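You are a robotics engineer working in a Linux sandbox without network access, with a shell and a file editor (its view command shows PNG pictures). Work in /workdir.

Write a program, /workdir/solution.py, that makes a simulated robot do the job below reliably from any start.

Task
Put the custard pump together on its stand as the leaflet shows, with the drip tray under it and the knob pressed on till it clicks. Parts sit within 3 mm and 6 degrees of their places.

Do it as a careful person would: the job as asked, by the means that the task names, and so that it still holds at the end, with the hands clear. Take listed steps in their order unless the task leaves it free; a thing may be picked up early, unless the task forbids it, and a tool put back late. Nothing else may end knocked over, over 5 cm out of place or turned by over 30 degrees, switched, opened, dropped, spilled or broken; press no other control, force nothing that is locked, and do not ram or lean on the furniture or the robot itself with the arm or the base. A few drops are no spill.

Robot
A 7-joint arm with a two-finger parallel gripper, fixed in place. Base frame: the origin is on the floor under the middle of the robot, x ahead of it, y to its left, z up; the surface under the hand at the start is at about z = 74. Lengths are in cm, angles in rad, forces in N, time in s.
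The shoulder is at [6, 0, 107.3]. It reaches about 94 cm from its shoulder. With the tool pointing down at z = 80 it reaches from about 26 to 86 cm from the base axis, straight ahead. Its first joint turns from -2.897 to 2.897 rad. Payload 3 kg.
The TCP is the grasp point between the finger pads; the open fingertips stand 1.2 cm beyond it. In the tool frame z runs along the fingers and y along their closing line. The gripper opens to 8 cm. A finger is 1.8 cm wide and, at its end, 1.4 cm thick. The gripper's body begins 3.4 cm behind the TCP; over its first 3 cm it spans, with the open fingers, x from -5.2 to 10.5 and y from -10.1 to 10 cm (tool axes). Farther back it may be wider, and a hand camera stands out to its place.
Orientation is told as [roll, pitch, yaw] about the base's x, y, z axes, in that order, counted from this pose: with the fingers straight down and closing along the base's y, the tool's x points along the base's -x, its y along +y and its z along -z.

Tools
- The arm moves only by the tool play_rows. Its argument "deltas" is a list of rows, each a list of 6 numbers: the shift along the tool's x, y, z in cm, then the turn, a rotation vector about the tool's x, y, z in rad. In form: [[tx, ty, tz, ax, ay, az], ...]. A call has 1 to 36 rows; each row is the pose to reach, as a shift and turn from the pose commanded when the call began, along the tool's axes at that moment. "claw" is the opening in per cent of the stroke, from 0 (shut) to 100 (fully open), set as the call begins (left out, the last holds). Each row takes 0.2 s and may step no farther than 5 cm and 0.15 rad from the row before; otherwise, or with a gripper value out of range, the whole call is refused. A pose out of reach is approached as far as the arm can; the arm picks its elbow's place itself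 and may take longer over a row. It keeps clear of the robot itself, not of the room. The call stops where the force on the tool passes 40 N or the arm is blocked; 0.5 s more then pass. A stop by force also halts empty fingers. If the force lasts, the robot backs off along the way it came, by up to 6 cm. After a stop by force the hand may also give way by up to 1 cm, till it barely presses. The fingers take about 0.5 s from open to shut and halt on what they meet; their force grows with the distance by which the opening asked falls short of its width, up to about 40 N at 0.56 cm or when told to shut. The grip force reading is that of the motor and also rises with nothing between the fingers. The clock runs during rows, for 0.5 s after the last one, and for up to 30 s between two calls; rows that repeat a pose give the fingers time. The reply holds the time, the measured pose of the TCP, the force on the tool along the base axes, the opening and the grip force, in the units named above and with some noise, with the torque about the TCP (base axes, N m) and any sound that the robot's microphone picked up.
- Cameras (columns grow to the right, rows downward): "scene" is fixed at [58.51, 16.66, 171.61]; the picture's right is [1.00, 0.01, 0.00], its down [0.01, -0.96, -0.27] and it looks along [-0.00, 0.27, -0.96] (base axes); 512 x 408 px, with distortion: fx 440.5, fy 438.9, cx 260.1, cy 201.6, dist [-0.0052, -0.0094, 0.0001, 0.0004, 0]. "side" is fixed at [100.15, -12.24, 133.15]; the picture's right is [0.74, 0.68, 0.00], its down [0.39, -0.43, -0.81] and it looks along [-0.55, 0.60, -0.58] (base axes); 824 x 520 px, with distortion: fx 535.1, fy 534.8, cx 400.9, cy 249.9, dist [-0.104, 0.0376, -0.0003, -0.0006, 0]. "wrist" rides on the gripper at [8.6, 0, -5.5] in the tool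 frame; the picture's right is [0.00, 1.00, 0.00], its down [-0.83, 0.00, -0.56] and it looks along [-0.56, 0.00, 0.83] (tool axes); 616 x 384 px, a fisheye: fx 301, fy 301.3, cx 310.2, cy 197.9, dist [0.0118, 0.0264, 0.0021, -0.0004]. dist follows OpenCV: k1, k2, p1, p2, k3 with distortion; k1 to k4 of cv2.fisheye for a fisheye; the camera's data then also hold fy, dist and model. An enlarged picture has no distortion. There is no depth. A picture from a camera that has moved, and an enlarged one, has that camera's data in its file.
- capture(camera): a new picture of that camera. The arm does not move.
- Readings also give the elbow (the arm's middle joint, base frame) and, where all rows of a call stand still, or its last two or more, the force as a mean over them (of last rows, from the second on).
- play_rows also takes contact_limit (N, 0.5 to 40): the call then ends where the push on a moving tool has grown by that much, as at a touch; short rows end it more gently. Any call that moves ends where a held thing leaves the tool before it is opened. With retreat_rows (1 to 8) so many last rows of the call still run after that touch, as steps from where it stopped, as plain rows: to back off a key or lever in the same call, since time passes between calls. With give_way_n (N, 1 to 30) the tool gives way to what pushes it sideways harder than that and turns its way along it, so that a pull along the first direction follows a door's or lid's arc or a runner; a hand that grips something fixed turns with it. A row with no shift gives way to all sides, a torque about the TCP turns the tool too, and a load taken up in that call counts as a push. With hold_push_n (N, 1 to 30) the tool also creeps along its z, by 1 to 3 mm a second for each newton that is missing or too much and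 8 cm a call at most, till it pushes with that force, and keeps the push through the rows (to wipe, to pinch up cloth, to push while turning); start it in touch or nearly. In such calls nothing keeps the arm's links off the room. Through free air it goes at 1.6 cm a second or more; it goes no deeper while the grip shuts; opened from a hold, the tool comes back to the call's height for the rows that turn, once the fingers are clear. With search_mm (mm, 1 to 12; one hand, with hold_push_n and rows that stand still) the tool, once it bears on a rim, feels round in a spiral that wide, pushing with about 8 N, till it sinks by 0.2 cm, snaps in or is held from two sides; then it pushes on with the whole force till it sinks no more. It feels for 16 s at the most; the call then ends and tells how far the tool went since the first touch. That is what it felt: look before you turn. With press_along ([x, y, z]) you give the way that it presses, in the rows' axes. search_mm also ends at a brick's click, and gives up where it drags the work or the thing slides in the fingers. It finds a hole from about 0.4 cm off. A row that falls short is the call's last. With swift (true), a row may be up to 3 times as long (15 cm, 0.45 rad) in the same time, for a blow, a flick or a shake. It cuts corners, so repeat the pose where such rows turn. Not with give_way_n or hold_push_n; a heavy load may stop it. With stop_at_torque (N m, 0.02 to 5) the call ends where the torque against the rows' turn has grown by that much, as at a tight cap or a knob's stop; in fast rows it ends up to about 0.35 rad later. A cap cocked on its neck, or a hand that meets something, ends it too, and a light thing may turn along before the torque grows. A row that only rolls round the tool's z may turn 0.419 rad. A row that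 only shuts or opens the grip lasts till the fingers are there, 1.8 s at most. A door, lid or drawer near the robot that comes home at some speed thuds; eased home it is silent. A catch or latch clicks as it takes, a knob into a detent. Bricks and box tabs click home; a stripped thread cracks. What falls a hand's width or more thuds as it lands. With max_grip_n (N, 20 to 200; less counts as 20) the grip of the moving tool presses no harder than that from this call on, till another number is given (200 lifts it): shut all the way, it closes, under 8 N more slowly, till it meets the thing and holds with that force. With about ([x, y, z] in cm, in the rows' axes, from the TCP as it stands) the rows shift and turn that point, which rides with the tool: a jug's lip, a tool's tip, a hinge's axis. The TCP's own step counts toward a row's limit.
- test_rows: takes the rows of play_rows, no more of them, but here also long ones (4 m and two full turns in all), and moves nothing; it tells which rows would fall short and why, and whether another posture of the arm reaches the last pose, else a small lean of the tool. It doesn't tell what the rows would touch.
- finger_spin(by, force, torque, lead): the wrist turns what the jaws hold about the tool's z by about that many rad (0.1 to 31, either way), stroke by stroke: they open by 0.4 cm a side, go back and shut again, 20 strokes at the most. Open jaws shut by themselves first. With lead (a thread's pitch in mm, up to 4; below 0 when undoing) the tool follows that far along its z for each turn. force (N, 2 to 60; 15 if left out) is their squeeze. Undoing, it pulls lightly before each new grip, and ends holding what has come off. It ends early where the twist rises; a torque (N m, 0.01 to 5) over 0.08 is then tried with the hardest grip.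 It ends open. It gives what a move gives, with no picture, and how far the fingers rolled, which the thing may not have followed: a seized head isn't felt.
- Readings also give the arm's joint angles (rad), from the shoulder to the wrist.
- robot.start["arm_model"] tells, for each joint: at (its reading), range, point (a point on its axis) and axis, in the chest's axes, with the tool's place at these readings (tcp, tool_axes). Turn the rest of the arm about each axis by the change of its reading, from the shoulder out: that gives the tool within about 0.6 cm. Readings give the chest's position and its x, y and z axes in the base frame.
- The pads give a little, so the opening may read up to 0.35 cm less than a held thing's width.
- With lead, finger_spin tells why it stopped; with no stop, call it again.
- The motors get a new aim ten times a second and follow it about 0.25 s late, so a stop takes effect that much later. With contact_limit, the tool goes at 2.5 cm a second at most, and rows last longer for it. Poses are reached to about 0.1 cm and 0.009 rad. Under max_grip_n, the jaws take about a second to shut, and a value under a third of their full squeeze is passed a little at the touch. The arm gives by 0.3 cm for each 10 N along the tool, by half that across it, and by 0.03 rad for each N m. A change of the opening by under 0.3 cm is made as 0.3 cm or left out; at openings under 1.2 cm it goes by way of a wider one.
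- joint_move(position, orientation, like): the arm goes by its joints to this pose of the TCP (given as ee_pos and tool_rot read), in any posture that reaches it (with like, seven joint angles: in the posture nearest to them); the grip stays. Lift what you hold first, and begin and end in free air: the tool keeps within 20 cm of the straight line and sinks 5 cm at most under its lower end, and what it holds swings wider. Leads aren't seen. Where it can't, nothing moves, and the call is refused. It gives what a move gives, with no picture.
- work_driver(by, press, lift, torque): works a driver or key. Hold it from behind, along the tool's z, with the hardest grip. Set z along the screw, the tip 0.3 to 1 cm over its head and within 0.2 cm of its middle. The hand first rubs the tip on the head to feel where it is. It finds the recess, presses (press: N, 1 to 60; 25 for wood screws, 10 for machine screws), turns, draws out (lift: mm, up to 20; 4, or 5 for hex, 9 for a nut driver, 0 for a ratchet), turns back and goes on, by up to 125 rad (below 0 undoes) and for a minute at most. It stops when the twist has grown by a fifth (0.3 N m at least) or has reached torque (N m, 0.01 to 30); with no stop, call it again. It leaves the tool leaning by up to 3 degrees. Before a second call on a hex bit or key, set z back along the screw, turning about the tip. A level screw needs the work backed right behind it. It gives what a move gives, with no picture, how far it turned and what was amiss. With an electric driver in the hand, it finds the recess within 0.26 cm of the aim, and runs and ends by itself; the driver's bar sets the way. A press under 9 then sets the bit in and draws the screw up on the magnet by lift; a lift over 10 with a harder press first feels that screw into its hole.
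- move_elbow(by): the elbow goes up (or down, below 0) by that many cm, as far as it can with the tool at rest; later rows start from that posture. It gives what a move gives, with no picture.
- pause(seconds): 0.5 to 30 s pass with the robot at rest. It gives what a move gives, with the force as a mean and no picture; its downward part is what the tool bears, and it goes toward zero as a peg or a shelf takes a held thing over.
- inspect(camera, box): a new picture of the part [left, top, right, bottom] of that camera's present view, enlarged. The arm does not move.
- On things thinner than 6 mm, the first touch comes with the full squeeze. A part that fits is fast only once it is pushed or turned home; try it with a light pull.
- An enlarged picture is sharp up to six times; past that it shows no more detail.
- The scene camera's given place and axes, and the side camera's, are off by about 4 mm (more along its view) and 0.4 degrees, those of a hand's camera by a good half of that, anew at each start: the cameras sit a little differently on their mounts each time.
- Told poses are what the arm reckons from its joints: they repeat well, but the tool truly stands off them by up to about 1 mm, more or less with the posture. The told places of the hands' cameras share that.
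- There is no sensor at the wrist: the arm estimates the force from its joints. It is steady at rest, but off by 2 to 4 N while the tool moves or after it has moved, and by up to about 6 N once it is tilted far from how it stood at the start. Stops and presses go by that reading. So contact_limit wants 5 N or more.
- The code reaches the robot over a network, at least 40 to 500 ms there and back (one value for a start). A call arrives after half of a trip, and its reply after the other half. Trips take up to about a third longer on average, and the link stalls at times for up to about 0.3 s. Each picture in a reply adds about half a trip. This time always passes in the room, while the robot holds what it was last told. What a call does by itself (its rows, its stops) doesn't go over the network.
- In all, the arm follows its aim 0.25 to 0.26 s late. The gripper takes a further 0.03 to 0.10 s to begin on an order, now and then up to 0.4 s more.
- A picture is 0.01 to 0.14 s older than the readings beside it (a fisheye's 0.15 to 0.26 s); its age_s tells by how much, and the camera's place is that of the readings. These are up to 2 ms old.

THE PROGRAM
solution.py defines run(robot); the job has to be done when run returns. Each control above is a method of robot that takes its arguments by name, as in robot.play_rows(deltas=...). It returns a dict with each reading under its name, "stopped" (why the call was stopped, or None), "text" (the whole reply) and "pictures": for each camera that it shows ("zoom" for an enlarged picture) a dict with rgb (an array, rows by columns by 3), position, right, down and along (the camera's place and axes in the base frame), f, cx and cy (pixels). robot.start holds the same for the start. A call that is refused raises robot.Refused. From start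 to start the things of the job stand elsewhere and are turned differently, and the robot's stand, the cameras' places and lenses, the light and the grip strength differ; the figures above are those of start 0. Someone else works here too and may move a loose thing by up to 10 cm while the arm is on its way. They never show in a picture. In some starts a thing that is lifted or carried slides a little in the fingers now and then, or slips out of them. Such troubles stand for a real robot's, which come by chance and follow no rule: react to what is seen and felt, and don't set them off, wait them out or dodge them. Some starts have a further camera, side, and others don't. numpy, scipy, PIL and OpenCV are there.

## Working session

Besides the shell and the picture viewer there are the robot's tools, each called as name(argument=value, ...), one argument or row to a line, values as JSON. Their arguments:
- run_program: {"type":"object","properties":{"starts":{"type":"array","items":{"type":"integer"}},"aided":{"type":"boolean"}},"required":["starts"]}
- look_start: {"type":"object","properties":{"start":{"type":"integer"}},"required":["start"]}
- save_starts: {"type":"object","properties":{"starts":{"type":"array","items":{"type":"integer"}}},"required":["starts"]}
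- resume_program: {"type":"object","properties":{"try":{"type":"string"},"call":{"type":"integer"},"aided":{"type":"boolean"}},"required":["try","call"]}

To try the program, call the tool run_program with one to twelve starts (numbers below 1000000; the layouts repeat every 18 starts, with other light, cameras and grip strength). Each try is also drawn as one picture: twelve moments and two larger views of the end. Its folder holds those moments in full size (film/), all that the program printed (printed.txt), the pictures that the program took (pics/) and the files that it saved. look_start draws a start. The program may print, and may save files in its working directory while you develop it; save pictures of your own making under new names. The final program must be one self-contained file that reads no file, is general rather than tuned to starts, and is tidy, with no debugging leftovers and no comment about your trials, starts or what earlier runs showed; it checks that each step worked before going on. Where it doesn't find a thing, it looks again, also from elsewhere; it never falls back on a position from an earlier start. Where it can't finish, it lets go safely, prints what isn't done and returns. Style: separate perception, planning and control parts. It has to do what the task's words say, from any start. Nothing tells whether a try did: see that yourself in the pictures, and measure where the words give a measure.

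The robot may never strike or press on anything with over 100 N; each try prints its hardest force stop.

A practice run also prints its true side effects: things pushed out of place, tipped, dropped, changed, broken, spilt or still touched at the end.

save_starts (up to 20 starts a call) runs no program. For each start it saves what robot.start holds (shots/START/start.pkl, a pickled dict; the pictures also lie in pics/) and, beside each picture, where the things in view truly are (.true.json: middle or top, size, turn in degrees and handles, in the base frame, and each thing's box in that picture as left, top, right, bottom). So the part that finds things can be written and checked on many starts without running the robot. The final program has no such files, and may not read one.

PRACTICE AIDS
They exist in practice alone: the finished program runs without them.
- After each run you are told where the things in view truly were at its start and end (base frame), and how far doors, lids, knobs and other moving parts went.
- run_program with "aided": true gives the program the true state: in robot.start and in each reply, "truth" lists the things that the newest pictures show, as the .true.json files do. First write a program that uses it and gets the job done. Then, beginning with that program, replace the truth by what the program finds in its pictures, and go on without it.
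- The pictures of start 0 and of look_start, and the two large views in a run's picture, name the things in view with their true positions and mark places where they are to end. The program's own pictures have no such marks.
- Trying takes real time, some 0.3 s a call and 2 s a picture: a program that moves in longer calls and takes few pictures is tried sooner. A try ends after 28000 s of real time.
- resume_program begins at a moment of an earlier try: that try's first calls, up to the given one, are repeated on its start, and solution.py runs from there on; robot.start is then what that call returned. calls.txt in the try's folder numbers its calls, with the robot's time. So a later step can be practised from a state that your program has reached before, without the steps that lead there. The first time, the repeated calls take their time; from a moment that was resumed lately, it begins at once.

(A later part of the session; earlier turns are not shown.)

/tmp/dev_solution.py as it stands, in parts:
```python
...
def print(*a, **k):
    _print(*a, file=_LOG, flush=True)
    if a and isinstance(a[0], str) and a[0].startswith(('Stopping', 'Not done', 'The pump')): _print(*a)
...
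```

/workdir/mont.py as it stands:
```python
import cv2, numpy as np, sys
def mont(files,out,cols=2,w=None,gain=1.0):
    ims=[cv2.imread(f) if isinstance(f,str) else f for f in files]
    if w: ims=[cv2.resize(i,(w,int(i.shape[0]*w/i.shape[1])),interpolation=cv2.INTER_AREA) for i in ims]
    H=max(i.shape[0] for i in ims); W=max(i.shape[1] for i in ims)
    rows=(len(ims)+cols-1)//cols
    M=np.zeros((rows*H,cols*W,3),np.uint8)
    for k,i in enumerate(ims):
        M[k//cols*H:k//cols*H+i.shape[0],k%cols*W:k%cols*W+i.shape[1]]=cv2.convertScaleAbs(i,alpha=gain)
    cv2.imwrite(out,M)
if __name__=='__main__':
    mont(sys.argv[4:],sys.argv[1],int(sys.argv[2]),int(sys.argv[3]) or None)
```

run_program(
  starts=[132,133,134,135,136,137,138,139,140,141,142,143],
)

```text
start 132: the program ran to its end; ended at 434 s after 263 calls; force stops 0; side effects: none; picture: runs/081_start132/film.png
truly, at the start (base frame, cm): custard pump stand middle [59.9, 39.1, 77.8], turned -49.0 degrees; drip tray middle [35.7, 36.1, 74.9], turned 35.0 degrees; pump nozzle middle [44.4, 43.4, 76.4], turned 71.0 degrees; seal ring middle [65.9, 8.2, 74.4], turned 20.0 degrees; pump barrel middle [63.3, 15.4, 76.6], turned 105.0 degrees; plunger spring middle [60.2, 23.9, 75.3], turned 18.0 degrees; custard hopper middle [48.0, 59.8, 77.6], turned 134.0 degrees; pump plunger middle [75.7, 22.8, 80.1], turned -42.0 degrees; custard sieve middle [36.5, 54.3, 75.0], turned 45.0 degrees; hopper lid middle [46.3, 25.5, 75.3], turned -17.0 degrees; plunger knob middle [79.2, 32.4, 75.3], turned -14.0 degrees; tartlet middle [73.8, -1.8, 75.5], turned 135.0 degrees; tartlet middle [79.8, 4.1, 75.5], turned -175.0 degrees
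truly, at the end (base frame, cm): custard pump stand middle [59.9, 39.1, 77.8], turned -49.0 degrees; drip tray middle [57.2, 36.8, 76.4], turned -49.0 degrees; pump nozzle middle [58.3, 37.8, 81.4], turned 57.0 degrees; seal ring middle [58.3, 37.8, 82.0], turned 78.0 degrees; pump barrel middle [58.3, 37.8, 85.0], turned 119.0 degrees; plunger spring middle [58.3, 37.8, 85.1], turned 3.0 degrees; custard hopper middle [58.3, 37.8, 89.8], turned 120.0 degrees; pump plunger middle [58.4, 37.8, 92.0], turned -30.0 degrees; custard sieve middle [58.4, 37.8, 91.9], turned 8.0 degrees; hopper lid middle [58.4, 37.8, 94.1], turned -21.0 degrees; plunger knob middle [58.4, 37.8, 97.9], turned 106.0 degrees; custard pump leaflet middle [75.6, 58.3, 87.3], turned -47.0 degrees; pump parts holder middle [73.6, 24.6, 75.1], turned -42.0 degrees
The pump is assembled and the knob has clicked.

start 133: the program ran to its end; ended at 962 s after 334 calls; force stops 0; side effects: cp barrel on the floor; picture: runs/081_start133/film.png
truly, at the start (base frame, cm): custard pump stand middle [56.3, 49.7, 77.8], turned 47.0 degrees; drip tray middle [60.3, 31.4, 74.9], turned -141.0 degrees; pump nozzle middle [77.9, 28.7, 76.4], turned -76.0 degrees; seal ring middle [66.4, 38.8, 74.4], turned -91.0 degrees; pump barrel middle [68.6, 22.1, 76.6], turned -9.0 degrees; plunger spring middle [44.1, 34.8, 75.3], turned 168.0 degrees; custard hopper middle [45.6, 61.2, 77.6], turned -51.0 degrees; pump plunger middle [78.1, 40.6, 80.1], turned -51.0 degrees; custard sieve middle [30.7, 67.4, 75.0], turned -154.0 degrees; hopper lid middle [35.4, 51.2, 75.3], turned 137.0 degrees; plunger knob middle [62.3, 58.9, 75.3], turned 139.0 degrees
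truly, at the end (base frame, cm): custard pump stand middle [56.3, 49.7, 77.8], turned 47.0 degrees; drip tray middle [58.9, 47.3, 76.4], turned 47.0 degrees; pump nozzle middle [57.7, 48.3, 81.4], turned -76.0 degrees; seal ring middle [57.7, 48.4, 82.0], turned -44.0 degrees; pump barrel middle [52.2, 16.5, 2.6], turned -137.0 degrees; plunger spring middle [44.1, 34.8, 75.3], turned 168.0 degrees; custard hopper middle [45.6, 61.2, 77.6], turned -51.0 degrees; pump plunger middle [78.1, 40.6, 80.1], turned -51.0 degrees; custard sieve middle [30.7, 67.4, 75.0], turned -154.0 degrees; hopper lid middle [35.4, 51.2, 75.3], turned 137.0 degrees; plunger knob middle [44.8, 42.4, 75.3], turned -38.0 degrees
truly, parts that move: pink tart box right front ear turns from 90 (shut) to 0 (open) degrees: -0 at the start, -0 to -0 on the way, -0 at the end; pink tart box inner wall turns from 90 (shut) to 0 (open) degrees: -0 at the start, -0 to -0 on the way, -0 at the end
Looking again: the barrel has slipped out of the fingers.
Stopping: the barrel is nowhere to be seen.
Not done: fitting the barrel, spring, hopper, plunger, sieve, lid, knob.

start 134: the program ran to its end; ended at 819 s after 379 calls; force stops 0; side effects: none; picture: runs/081_start134/film.png
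truly, at the start (base frame, cm): custard pump stand middle [59.7, 38.1, 77.8], turned -45.0 degrees; drip tray middle [56.8, 14.1, 74.9], turned 67.0 degrees; pump nozzle middle [45.4, 30.4, 76.4], turned 136.0 degrees; seal ring middle [64.2, 26.8, 74.4], turned -94.0 degrees; pump barrel middle [74.4, 12.3, 76.6], turned -113.0 degrees; plunger spring middle [41.4, 24.8, 75.3], turned -23.0 degrees; custard hopper middle [46.1, 56.9, 77.6], turned 119.0 degrees; pump plunger middle [77.6, 31.7, 80.1], turned -49.0 degrees; custard sieve middle [29.6, 51.3, 75.0], turned 17.0 degrees; hopper lid middle [37.9, 39.5, 75.3], turned -40.0 degrees; plunger knob middle [82.6, 26.1, 75.3], turned -80.0 degrees
truly, at the end (base frame, cm): custard pump stand middle [59.7, 38.1, 77.8], turned -45.0 degrees; drip tray middle [57.2, 35.5, 76.4], turned -45.0 degrees; seal ring middle [58.3, 36.7, 82.0], turned -46.0 degrees; pump barrel middle [58.3, 36.6, 85.0], turned -97.0 degrees; plunger spring middle [58.2, 36.6, 85.1], turned -125.0 degrees; custard hopper middle [58.3, 36.7, 89.8], turned -11.0 degrees; pump plunger middle [58.3, 36.7, 92.0], turned -46.0 degrees; custard sieve middle [58.3, 36.7, 91.9], turned -12.0 degrees; hopper lid middle [58.4, 36.7, 94.1], turned -55.0 degrees; plunger knob middle [58.3, 36.7, 97.9], turned -95.0 degrees; custard pump leaflet middle [83.1, 47.3, 87.3], turned -45.0 degrees; pump parts holder middle [75.8, 33.8, 75.1], turned -49.0 degrees
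Looking again: the fingers did not close on the spring.
Looking again: the spring has slipped out of the fingers.
Looking again: the hopper has slipped out of the fingers.
The pump is assembled and the knob has clicked.

start 135: the program ran to its end; ended at 726 s after 420 calls; force stops 0; side effects: none; picture: runs/081_start135/film.png
truly, at the start (base frame, cm): custard pump stand middle [60.1, 46.2, 77.8], turned -37.0 degrees; drip tray middle [58.1, 22.0, 74.9], turned 170.0 degrees; pump nozzle middle [73.0, 21.7, 76.4], turned 52.0 degrees; seal ring middle [64.8, 11.6, 74.4], turned 6.0 degrees; pump barrel middle [77.3, 25.0, 76.6], turned -91.0 degrees; plunger spring middle [77.4, 37.9, 75.3], turned 153.0 degrees; custard hopper middle [47.6, 59.9, 77.6], turned -49.0 degrees; pump plunger middle [72.6, 33.5, 80.1], turned -51.0 degrees; custard sieve middle [35.8, 53.3, 75.0], turned -138.0 degrees; hopper lid middle [44.2, 32.4, 75.3], turned -89.0 degrees; plunger knob middle [82.5, 31.8, 75.3], turned 94.0 degrees
truly, at the end (base frame, cm): custard pump stand middle [60.1, 46.2, 77.8], turned -37.0 degrees; drip tray middle [58.0, 43.3, 76.4], turned -37.0 degrees; seal ring middle [58.9, 44.5, 82.0], turned 7.0 degrees; pump barrel middle [58.9, 44.5, 85.0], turned -31.0 degrees; custard hopper middle [58.9, 44.5, 89.8], turned 14.0 degrees; pump plunger middle [58.9, 44.5, 92.0], turned -46.0 degrees; custard sieve middle [58.9, 44.5, 91.9], turned -156.0 degrees; hopper lid middle [58.9, 44.5, 94.1], turned -104.0 degrees; plunger knob middle [58.9, 44.5, 98.0], turned 109.0 degrees; custard pump leaflet middle [80.6, 58.5, 87.3], turned -50.0 degrees; pump parts holder middle [70.9, 35.7, 75.1], turned -51.0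 degrees
Looking again: the seal ring has slipped out of the fingers.
Looking again: the hopper has slipped out of the fingers.
The pump is assembled and the knob has clicked.

start 136: the program ran to its end; ended at 532 s after 325 calls; force stops 0; side effects: none; picture: runs/081_start136/film.png
truly, at the start (base frame, cm): custard pump stand middle [61.1, 39.0, 77.8], turned -136.0 degrees; drip tray middle [65.9, 18.7, 74.9], turned -110.0 degrees; pump nozzle middle [76.2, 33.7, 76.4], turned -131.0 degrees; seal ring middle [51.8, 17.8, 74.4], turned -147.0 degrees; pump barrel middle [85.7, 22.3, 76.6], turned -27.0 degrees; plunger spring middle [78.9, 11.0, 75.3], turned -142.0 degrees; custard hopper middle [46.4, 54.9, 77.6], turned -149.0 degrees; pump plunger middle [74.9, 26.1, 80.1], turned -35.0 degrees; custard sieve middle [31.9, 45.3, 75.0], turned -53.0 degrees; hopper lid middle [44.0, 36.6, 75.3], turned -42.0 degrees; plunger knob middle [73.4, 7.7, 75.3], turned 137.0 degrees
truly, at the end (base frame, cm): custard pump stand middle [61.1, 39.0, 77.8], turned -136.0 degrees; drip tray middle [58.7, 41.6, 76.4], turned -136.0 degrees; seal ring middle [59.7, 40.5, 82.0], turned -130.0 degrees; pump barrel middle [59.7, 40.4, 85.0], turned -12.0 degrees; custard hopper middle [59.7, 40.4, 89.8], turned 104.0 degrees; pump plunger middle [59.7, 40.4, 92.0], turned -28.0 degrees; custard sieve middle [59.7, 40.5, 91.9], turned -84.0 degrees; hopper lid middle [59.7, 40.5, 94.1], turned -54.0 degrees; plunger knob middle [59.7, 40.4, 97.9], turned 167.0 degrees; custard pump leaflet middle [73.3, 57.1, 87.3], turned -42.0 degrees; pump parts holder middle [72.6, 27.7, 75.1], turned -35.0 degrees
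truly, parts that move: pink tart box inner wall turns from 90 (shut) to 0 (open) degrees: -0 at the start, -0 to -0 on the way, -0 at the end
Looking again: the hopper has slipped out of the fingers.
Looking again: the sieve has slipped out of the fingers.
The pump is assembled and the knob has clicked.

start 137: the program ran to its end; ended at 555 s after 318 calls; force stops 0; side effects: none; picture: runs/081_start137/film.png
truly, at the start (base frame, cm): custard pump stand middle [53.4, 35.1, 77.8], turned -49.0 degrees; drip tray middle [42.7, 22.3, 74.9], turned -170.0 degrees; pump nozzle middle [74.5, 21.8, 76.4], turned -16.0 degrees; seal ring middle [51.9, 5.4, 74.4], turned 144.0 degrees; pump barrel middle [56.6, 9.7, 76.6], turned 7.0 degrees; plunger spring middle [62.5, 14.6, 75.3], turned 110.0 degrees; custard hopper middle [43.3, 45.7, 77.6], turned -43.0 degrees; pump plunger middle [71.3, 26.3, 80.1], turned -35.0 degrees; custard sieve middle [36.3, 61.7, 75.0], turned -101.0 degrees; hopper lid middle [24.2, 41.5, 75.3], turned -153.0 degrees; plunger knob middle [64.6, 5.5, 75.3], turned -139.0 degrees; pump parts holder middle [69.0, 27.9, 75.1], turned -35.0 degrees; tartlet middle [70.3, -5.4, 75.5], turned 135.0 degrees
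truly, at the end (base frame, cm): custard pump stand middle [53.4, 35.1, 77.8], turned -49.0 degrees; drip tray middle [50.8, 32.8, 76.4], turned -49.0 degrees; seal ring middle [51.9, 33.9, 82.0], turned 159.0 degrees; pump barrel middle [51.9, 33.8, 85.0], turned 21.0 degrees; plunger spring middle [51.9, 33.8, 85.1], turned 42.0 degrees; custard hopper middle [51.9, 33.8, 89.8], turned -56.0 degrees; pump plunger middle [51.9, 33.8, 92.0], turned -29.0 degrees; custard sieve middle [51.9, 33.8, 91.9], turned -128.0 degrees; hopper lid middle [51.9, 33.8, 94.1], turned 178.0 degrees; plunger knob middle [51.9, 33.8, 97.9], turned -109.0 degrees; custard pump leaflet middle [74.6, 51.7, 87.3], turned -33.0 degrees; pump parts holder middle [69.0, 27.9, 75.1], turned -35.0 degrees
Looking again: the fingers did not close on the spring.
The pump is assembled and the knob has clicked.

start 138: the program ran to its end; ended at 676 s after 352 calls; force stops 0; side effects: none; picture: runs/081_start138/film.png
truly, at the start (base frame, cm): custard pump stand middle [51.5, 39.1, 77.8], turned -43.0 degrees; drip tray middle [61.1, 18.0, 74.9], turned 132.0 degrees; pump nozzle middle [39.7, 31.9, 76.4], turned 75.0 degrees; seal ring middle [39.9, 31.7, 74.4], turned -125.0 degrees; pump barrel middle [73.7, 24.7, 76.6], turned -90.0 degrees; plunger spring middle [45.4, 22.1, 75.3], turned -99.0 degrees; custard hopper middle [39.1, 47.3, 77.6], turned -52.0 degrees; pump plunger middle [69.8, 31.0, 80.1], turned -46.0 degrees; custard sieve middle [28.2, 55.3, 75.0], turned -44.0 degrees; hopper lid middle [23.8, 39.9, 75.3], turned -144.0 degrees; plunger knob middle [29.9, 31.8, 75.3], turned 59.0 degrees; custard pump leaflet middle [66.5, 55.8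, 87.3], turned -42.0 degrees; pump parts holder middle [67.9, 33.1, 75.1], turned -46.0 degrees
truly, at the end (base frame, cm): custard pump stand middle [51.5, 39.1, 77.8], turned -43.0 degrees; drip tray middle [49.1, 36.5, 76.4], turned -43.0 degrees; pump nozzle middle [50.1, 37.6, 81.4], turned 76.0 degrees; seal ring middle [50.1, 37.6, 82.0], turned -126.0 degrees; pump barrel middle [50.2, 37.6, 85.0], turned -134.0 degrees; plunger spring middle [50.2, 37.5, 85.1], turned -122.0 degrees; custard hopper middle [50.1, 37.6, 89.8], turned -68.0 degrees; pump plunger middle [50.1, 37.6, 92.0], turned -31.0 degrees; custard sieve middle [50.1, 37.7, 91.9], turned -67.0 degrees; hopper lid middle [50.2, 37.7, 94.1], turned -159.0 degrees; plunger knob middle [50.1, 37.6, 98.0], turned 44.0 degrees; custard pump leaflet middle [66.5, 55.8, 87.3], turned -42.0 degrees; pump parts holder middle [67.9, 33.1, 75.1], turned -46.0 degrees
Looking again: the drip tray has slipped out of the fingers.
Looking again: the drip tray has slipped out of the fingers.
The pump is assembled and the knob has clicked.

start 139: the program ran to its end; ended at 547 s after 271 calls; force stops 0; side effects: none; picture: runs/081_start139/film.png
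truly, at the start (base frame, cm): custard pump stand middle [66.0, 32.5, 77.8], turned -40.0 degrees; drip tray middle [63.0, 10.4, 74.9], turned 15.0 degrees; pump nozzle middle [85.7, 27.7, 76.4], turned -125.0 degrees; seal ring middle [85.1, 8.8, 74.4], turned 25.0 degrees; pump barrel middle [76.1, 12.8, 76.6], turned 105.0 degrees; plunger spring middle [72.3, 1.5, 75.3], turned -107.0 degrees; custard hopper middle [55.6, 42.6, 77.6], turned -50.0 degrees; pump plunger middle [79.9, 22.0, 80.1], turned -46.0 degrees; custard sieve middle [49.0, 55.6, 75.0], turned -119.0 degrees; hopper lid middle [37.5, 32.9, 75.3], turned -56.0 degrees; plunger knob middle [51.0, 24.6, 75.3], turned 149.0 degrees
truly, at the end (base frame, cm): custard pump stand middle [66.0, 32.5, 77.8], turned -40.0 degrees; drip tray middle [63.7, 29.9, 76.4], turned -40.0 degrees; pump nozzle middle [64.6, 31.0, 81.4], turned -110.0 degrees; seal ring middle [64.7, 31.0, 82.0], turned 130.0 degrees; pump barrel middle [64.7, 31.0, 85.0], turned 105.0 degrees; plunger spring middle [64.8, 31.1, 85.1], turned -77.0 degrees; custard hopper middle [64.7, 31.1, 89.8], turned -66.0 degrees; pump plunger middle [64.7, 31.1, 92.0], turned -28.0 degrees; custard sieve middle [64.7, 31.1, 91.9], turned -132.0 degrees; hopper lid middle [64.8, 31.1, 94.1], turned -72.0 degrees; plunger knob middle [64.8, 31.1, 98.0], turned 149.0 degrees; pump parts holder middle [78.0, 24.0, 75.1], turned -46.0 degrees; custard pump leaflet middle [84.3, 50.5, 87.3], turned -39.0 degrees
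The pump is assembled and the knob has clicked.

start 140: the program ran to its end; ended at 465 s after 269 calls; force stops 0; side effects: none; picture: runs/081_start140/film.png
truly, at the start (base frame, cm): custard pump stand middle [59.2, 48.0, 77.8], turned -42.0 degrees; drip tray middle [48.1, 34.5, 74.9], turned 66.0 degrees; pump nozzle middle [63.5, 32.3, 76.4], turned -13.0 degrees; seal ring middle [66.1, 11.5, 74.4], turned 79.0 degrees; pump barrel middle [71.1, 27.0, 76.6], turned -96.0 degrees; plunger spring middle [59.5, 28.8, 75.3], turned 50.0 degrees; custard hopper middle [40.8, 61.7, 77.6], turned -151.0 degrees; pump plunger middle [73.4, 37.2, 80.1], turned -34.0 degrees; custard sieve middle [26.8, 53.6, 75.0], turned 51.0 degrees; hopper lid middle [35.7, 43.4, 75.3], turned -59.0 degrees; plunger knob middle [61.3, 21.3, 75.3], turned 82.0 degrees; tartlet middle [73.8, 5.2, 75.5], turned 135.0 degrees; tartlet middle [79.8, 11.2, 75.5], turned -175.0 degrees
truly, at the end (base frame, cm): custard pump stand middle [59.2, 48.0, 77.8], turned -42.0 degrees; drip tray middle [56.9, 45.5, 76.4], turned -42.0 degrees; pump nozzle middle [57.9, 46.6, 81.4], turned 2.0 degrees; seal ring middle [57.9, 46.6, 82.0], turned 118.0 degrees; pump barrel middle [57.9, 46.6, 85.0], turned -81.0 degrees; plunger spring middle [57.8, 46.5, 85.1], turned 97.0 degrees; custard hopper middle [57.8, 46.6, 89.8], turned -168.0 degrees; pump plunger middle [57.8, 46.5, 92.0], turned -15.0 degrees; custard sieve middle [57.8, 46.5, 91.9], turned 20.0 degrees; hopper lid middle [57.9, 46.5, 94.1], turned -88.0 degrees; plunger knob middle [57.8, 46.5, 97.9], turned 112.0 degrees; custard pump leaflet middle [78.3, 61.2, 87.3], turned -50.0 degrees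; pump parts holder middle [71.1, 38.8, 75.1], turned -34.0 degrees
truly, parts that move: pink tart box inner wall turns from 90 (shut) to 0 (open) degrees: -0 at the start, -0 to -0 on the way, -0 at the end
The pump is assembled and the knob has clicked.

start 141: the program ran to its end; ended at 566 s after 328 calls; force stops 0; side effects: none; picture: runs/081_start141/film.png
truly, at the start (base frame, cm): custard pump stand middle [68.4, -19.4, 77.8], turned -90.0 degrees; drip tray middle [52.0, -35.5, 74.9], turned -35.0 degrees; pump nozzle middle [79.7, -31.7, 76.4], turned -48.0 degrees; seal ring middle [62.8, -36.4, 74.4], turned 99.0 degrees; pump barrel middle [58.5, -49.0, 76.6], turned -22.0 degrees; plunger spring middle [56.3, -18.3, 75.3], turned 110.0 degrees; custard hopper middle [70.6, -2.3, 77.6], turned 102.0 degrees; pump plunger middle [69.9, -41.9, 80.1], turned -97.0 degrees; custard sieve middle [52.1, 6.5, 75.0], turned -166.0 degrees; hopper lid middle [47.2, -9.1, 75.3], turned 97.0 degrees; plunger knob middle [48.4, -23.2, 75.3], turned 76.0 degrees; tartlet middle [50.9, -58.5, 75.5], turned 90.0 degrees; pump parts holder middle [70.2, -39.2, 75.1], turned -97.0 degrees
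truly, at the end (base frame, cm): custard pump stand middle [68.4, -19.4, 77.8], turned -90.0 degrees; drip tray middle [64.8, -19.3, 76.4], turned -90.0 degrees; seal ring middle [66.4, -19.4, 82.0], turned 114.0 degrees; pump barrel middle [66.4, -19.4, 85.0], turned -147.0 degrees; custard hopper middle [66.4, -19.4, 89.8], turned 86.0 degrees; pump plunger middle [66.4, -19.4, 92.0], turned -75.0 degrees; custard sieve middle [66.4, -19.4, 91.9], turned 164.0 degrees; hopper lid middle [66.5, -19.4, 94.1], turned 81.0 degrees; plunger knob middle [66.4, -19.4, 98.0], turned 90.0 degrees; custard pump leaflet middle [93.0, -25.0, 87.3], turned -91.0 degrees; pump parts holder middle [70.3, -39.4, 75.1], turned -97.0 degrees
Looking again: the barrel has slipped out of the fingers.
Looking again: the lid has slipped out of the fingers.
The pump is assembled and the knob has clicked.

start 142: the program ran to its end; ended at 535 s after 299 calls; force stops 0; side effects: none; picture: runs/081_start142/film.png
truly, at the start (base frame, cm): custard pump stand middle [55.8, 52.2, 77.8], turned -44.0 degrees; drip tray middle [49.3, 30.7, 74.9], turned 162.0 degrees; pump nozzle middle [64.8, 24.5, 76.4], turned 177.0 degrees; seal ring middle [55.5, 19.4, 74.4], turned 119.0 degrees; pump barrel middle [62.9, 17.7, 76.6], turned 133.0 degrees; plunger spring middle [67.2, 32.6, 75.3], turned 1.0 degrees; custard hopper middle [39.1, 62.1, 77.6], turned -75.0 degrees; pump plunger middle [70.6, 40.0, 80.1], turned -65.0 degrees; custard sieve middle [23.6, 57.2, 75.0], turned 132.0 degrees; hopper lid middle [30.5, 44.0, 75.3], turned -119.0 degrees; plunger knob middle [83.5, 39.3, 75.3], turned -98.0 degrees
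truly, at the end (base frame, cm): custard pump stand middle [55.8, 52.2, 77.8], turned -44.0 degrees; drip tray middle [53.4, 49.6, 76.4], turned -44.0 degrees; pump nozzle middle [54.5, 50.8, 81.4], turned -165.0 degrees; seal ring middle [54.5, 50.7, 82.0], turned 146.0 degrees; pump barrel middle [54.4, 50.8, 85.0], turned 163.0 degrees; plunger spring middle [54.5, 50.7, 85.1], turned 1.0 degrees; custard hopper middle [54.4, 50.7, 89.8], turned -91.0 degrees; pump plunger middle [54.4, 50.8, 92.0], turned -45.0 degrees; custard sieve middle [54.4, 50.7, 91.9], turned 103.0 degrees; hopper lid middle [54.5, 50.8, 94.1], turned -134.0 degrees; plunger knob middle [54.4, 50.8, 97.9], turned 173.0 degrees; custard pump leaflet middle [70.0, 69.4, 87.3], turned -40.0 degrees; pump parts holder middle [69.4, 42.5, 75.1], turned -65.0 degrees
truly, parts that move: pink tart box inner wall turns from 90 (shut) to 0 (open) degrees: -0 at the start, -0 to -0 on the way, -0 at the end
Looking again: the drip tray has slipped out of the fingers.
The pump is assembled and the knob has clicked.

start 143: the program ran to its end; ended at 637 s after 323 calls; force stops 0; side effects: none; picture: runs/081_start143/film.png
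truly, at the start (base frame, cm): custard pump stand middle [65.8, 36.7, 77.8], turned -47.0 degrees; drip tray middle [72.6, 10.1, 74.9], turned 125.0 degrees; pump nozzle middle [84.3, 12.0, 76.4], turned 71.0 degrees; seal ring middle [61.9, 15.5, 74.4], turned -22.0 degrees; pump barrel middle [82.9, 35.8, 76.6], turned 144.0 degrees; plunger spring middle [74.0, 22.9, 75.3], turned 171.0 degrees; custard hopper middle [53.5, 56.9, 77.6], turned -140.0 degrees; pump plunger middle [81.9, 25.1, 80.1], turned -41.0 degrees; custard sieve middle [42.6, 42.6, 75.0], turned -122.0 degrees; hopper lid middle [51.8, 27.4, 75.3], turned -34.0 degrees; plunger knob middle [79.2, 17.6, 75.3], turned 136.0 degrees
truly, at the end (base frame, cm): custard pump stand middle [65.8, 36.7, 77.8], turned -47.0 degrees; drip tray middle [63.2, 34.2, 76.4], turned -47.0 degrees; seal ring middle [64.3, 35.2, 82.0], turned -11.0 degrees; pump barrel middle [64.2, 35.3, 85.0], turned 114.0 degrees; plunger spring middle [64.3, 35.2, 85.1], turned -149.0 degrees; custard hopper middle [64.3, 35.3, 89.8], turned -157.0 degrees; pump plunger middle [64.2, 35.3, 92.0], turned -29.0 degrees; custard sieve middle [64.3, 35.3, 91.9], turned -132.0 degrees; hopper lid middle [64.3, 35.3, 94.1], turned -35.0 degrees; plunger knob middle [64.2, 35.3, 97.9], turned 151.0 degrees; pump parts holder middle [79.8, 27.0, 75.1], turned -41.0 degrees; custard pump leaflet middle [83.8, 57.6, 87.3], turned -40.0 degrees
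Looking again: the fingers did not close on the spring.
The pump is assembled and the knob has clicked.
```

```bash
cd /workdir; python3 - <<'E'
import glob,json,re
for r in (133,134,137,143):
    fs=sorted(glob.glob(f'runs/081_start{r}/pics/*.png'),key=lambda f:int(f.split('/')[-1].split('_')[0]))
    names=[f.split('/')[-1][:-4] for f in fs]
    idx=[i for i,n in enumerate(names) if 'scene' in n and int(n.split('_')[0])>60]
    i=idx[0]
    print(r,[(n,[round(v) for v in json.load(open(fs[j][:-3]+'json'))['position']]) for j,n in list(enumerate(names))[i-4:i+3]])
E
```

```text
133 [('173_zoom', [61, 20, 91]), ('174_wrist', [61, 20, 91]), ('178_zoom', [60, 20, 84]), ('180_wrist', [60, 20, 87]), ('190_scene', [57, 18, 174]), ('191_scene', [57, 18, 174]), ('192_zoom', [57, 18, 174])]
134 [('150_wrist', [53, 33, 98]), ('158_zoom', [51, 32, 99]), ('163_zoom', [34, 21, 89]), ('164_wrist', [34, 21, 89]), ('175_scene', [42, 12, 177]), ('176_scene', [42, 12, 177]), ('177_zoom', [42, 12, 177])]
137 [('170_wrist', [46, 30, 98]), ('178_zoom', [44, 29, 99]), ('183_zoom', [54, 12, 89]), ('184_wrist', [54, 12, 89]), ('195_scene', [43, 12, 173]), ('196_scene', [43, 12, 173]), ('197_zoom', [43, 12, 173])]
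143 [('176_wrist', [55, 30, 94]), ('184_zoom', [55, 30, 95]), ('190_zoom', [68, 17, 89]), ('191_wrist', [68, 17, 89]), ('204_scene', [51, 12, 177]), ('205_scene', [51, 12, 177]), ('206_zoom', [51, 12, 177])]
```

View /workdir/runs/081_start133/film.png

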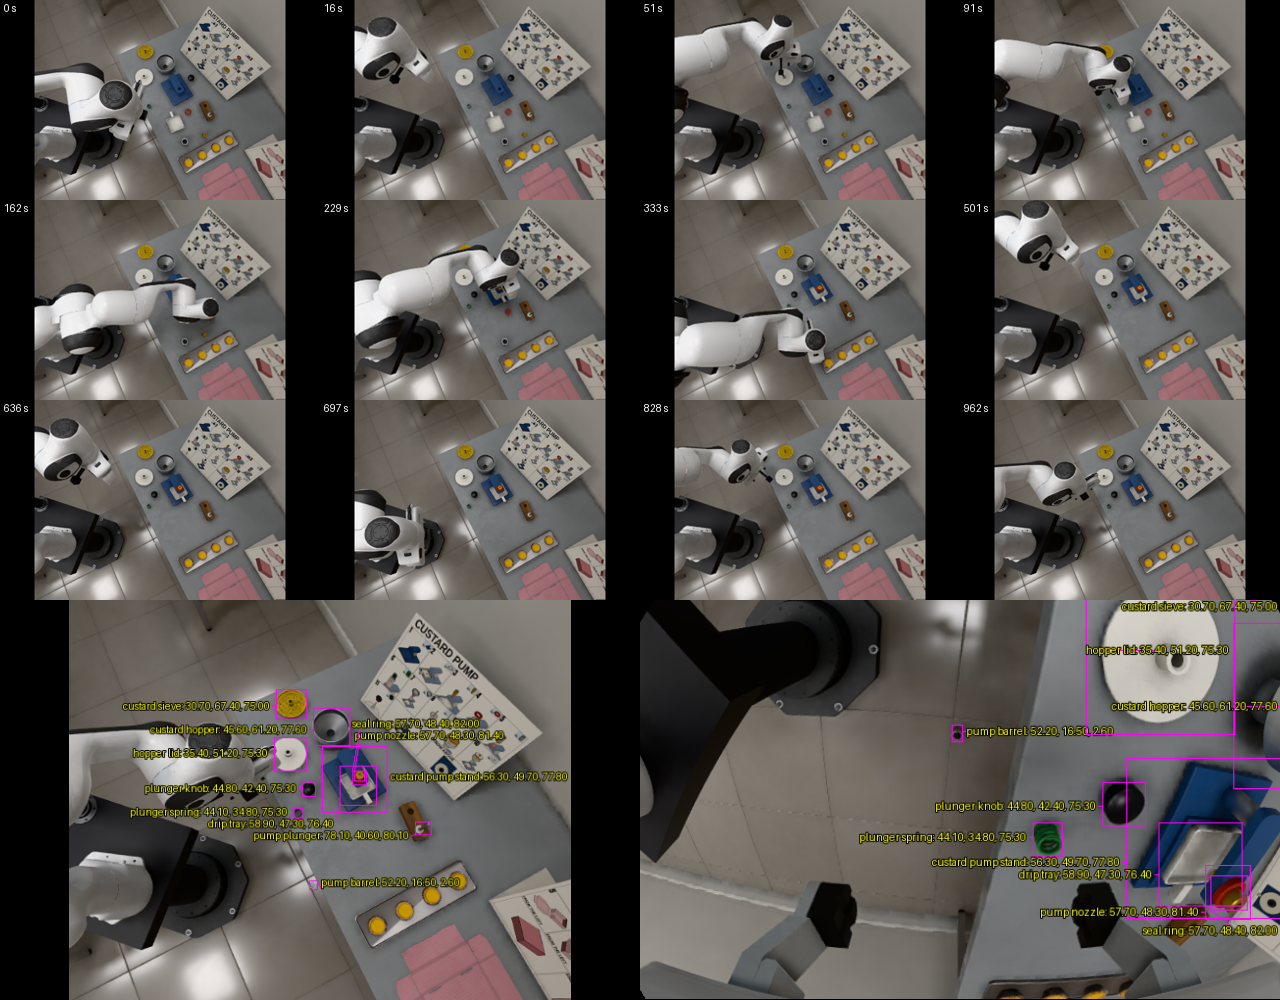

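```bash
cd /workdir && python3 - <<'E'
import glob,re,numpy as np
rows=[]
for f in sorted(glob.glob('runs/*/log.txt')):
    L=open(f).read().split('\n')
    for i,l in enumerate(L):
        if 'left the tool' in l and l.startswith('  #'):
            m=re.search(r't\d+ \[([-\d.]+), ([-\d.]+), ([-\d.]+)\]',l); p=np.array(list(map(float,m.groups())))
            k=next((re.search(r'the (.*) has slipped',x).group(1) for x in L[i+1:i+4] if 'has slipped' in x),None)
            if not k: continue
            t=next((re.search(r'true \(\[([-\d.]+), ([-\d.]+), ([-\d.]+)\], (\d+)',x) for x in L[i:i+80] if 'strays '+k in x and 'true (' in x),None)
            if t:
                q=np.array(list(map(float,t.groups()))); rows.append((k,round(p[2]-74),round(float(np.linalg.norm(q[:2]-p[:2]))),int(q[3]),f.split('/')[1]))
for k in sorted({r[0] for r in rows}): print(k,[r[1:4] for r in rows if r[0]==k])
E
python3 mont.py /tmp/m.png 3 420 runs/081_start134/pics/{163_zoom,176_scene}.png runs/081_start134/pics/000_scene.png runs/081_start137/pics/{183_zoom,196_scene,000_scene}.png runs/081_start143/pics/{190_zoom,205_scene,000_scene}.png
python3 - <<'E'
import glob,json
for r,n0 in ((134,163),(137,183),(143,190)):
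    fs=sorted(glob.glob(f'/workdir/runs/081_start{r}/pics/*_wrist.json'),key=lambda f:int(f.split('/')[-1].split('_')[0]))
    import numpy as np
    out=[]
    for f in fs:
        n=int(f.split('/')[-1].split('_')[0])
        if n0<n<n0+45:
            d=json.load(open(f)); R=np.array([d['right'],d['down'],d['along']]).T; C=np.array([[0,1,0],[-.83,0,-.56],[-.56,0,.83]]).T; T=R@np.linalg.inv(C)
            out.append((n,(np.array(d['position'])-T@[8.6,0,-5.5]).round(1).tolist(),round(float(np.degrees(np.arccos(min(1,-T[2,2])))))))
    print(r,out)
E
```

```text
barrel [(15, 4, 90), (18, 7, 90)]
drip tray [(11, 3, 0), (14, 3, 0), (5, 4, 0), (3, 4, 0)]
hopper [(24, 7, 56), (24, 4, 56)]
knob [(6, 0, 0)]
lid [(30, 6, 0), (27, 0, 0), (24, 1, 0)]
plunger [(17, 5, 0)]
seal ring [(11, 6, 180), (15, 2, 0), (15, 15, 160)]
sieve [(20, 0, 0), (6, 0, 0), (16, 0, 0), (5, 0, 0), (16, 0, 0)]
spring [(14, 0, 0)]
134 [(164, [41.6, 24.8, 83.7], 3), (191, [49.4, 24.7, 84.9], 5)]
137 [(184, [62.6, 13.9, 83.8], 3), (214, [65.8, 21.1, 85.0], 7), (220, [65.8, 21.3, 80.1], 7), (225, [52.0, 33.9, 94.4], 3)]
143 [(191, [73.8, 22.6, 83.6], 3), (226, [66.4, 23.8, 83.6], 3), (233, [66.6, 23.7, 80.1], 3)]
```

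View /tmp/m.png

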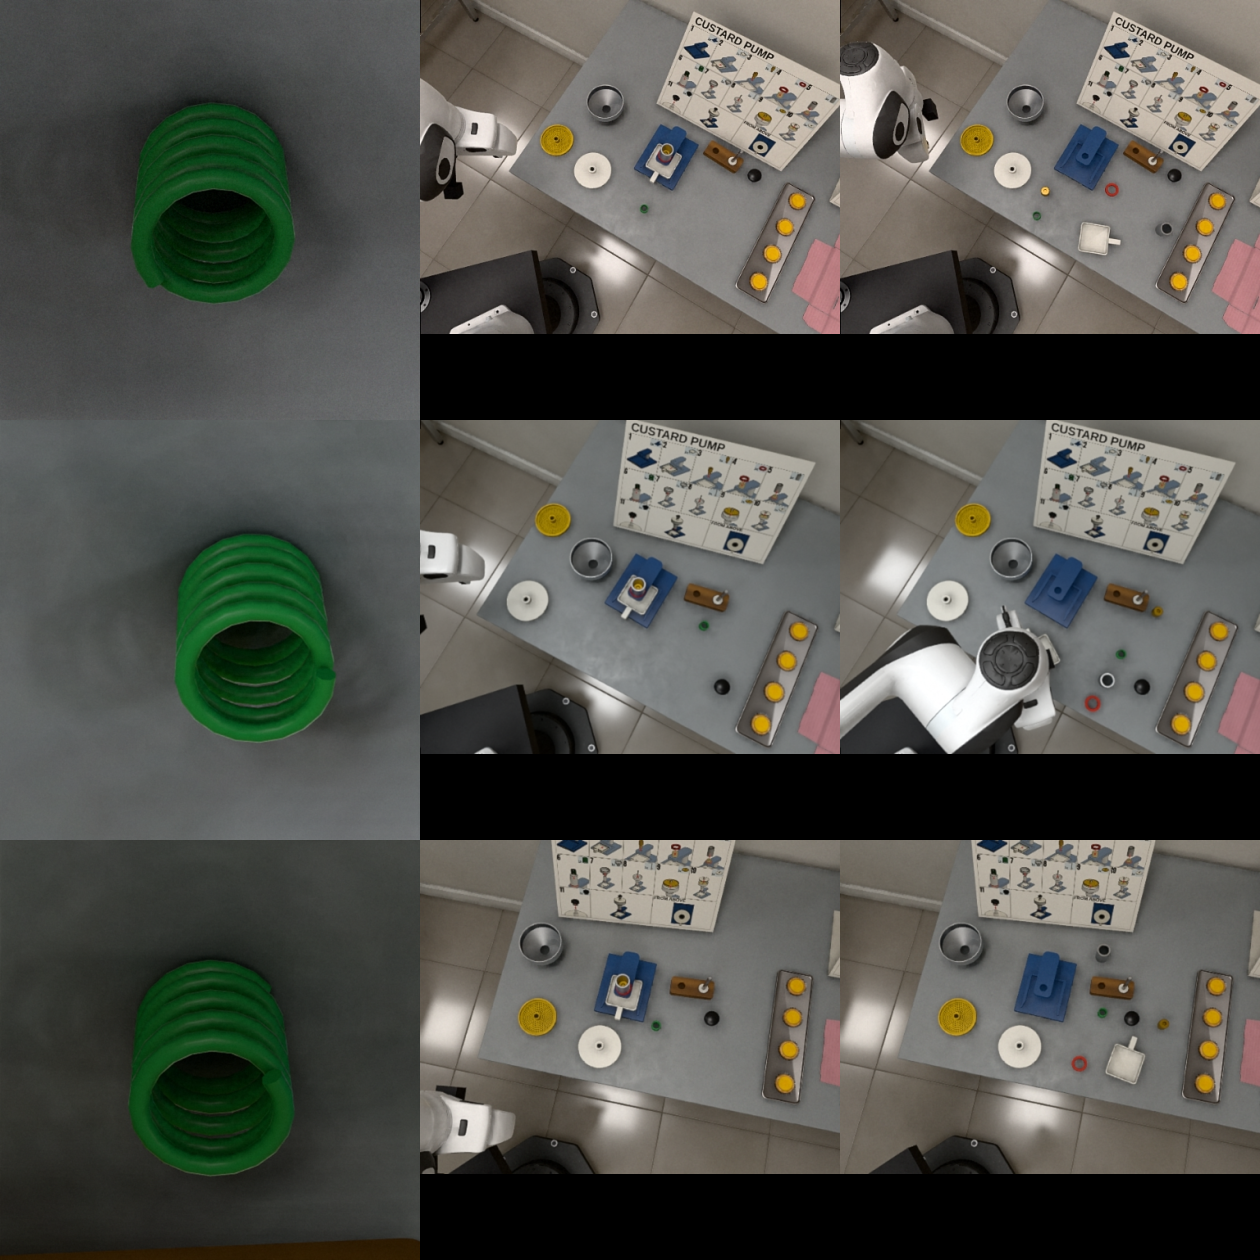

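```bash
cd /workdir && cmp solution.py final_080.py && wc solution.py && wc -l src/*.py && ls runs | tail -5
```

```text
  2707  15902 133264 solution.py
   102 src/a_head.py
   226 src/b_shapes.py
   204 src/c_parts.py
   101 src/c_robot.py
   143 src/d_view.py
   118 src/e_fit.py
   143 src/f_find.py
   159 src/g_table.py
   264 src/h_eyes.py
   290 src/i_scout.py
   539 src/k_plan.py
   128 src/m_arm.py
   290 src/p_job.py
  2707 total
081_start139
081_start140
081_start141
081_start142
081_start143
```

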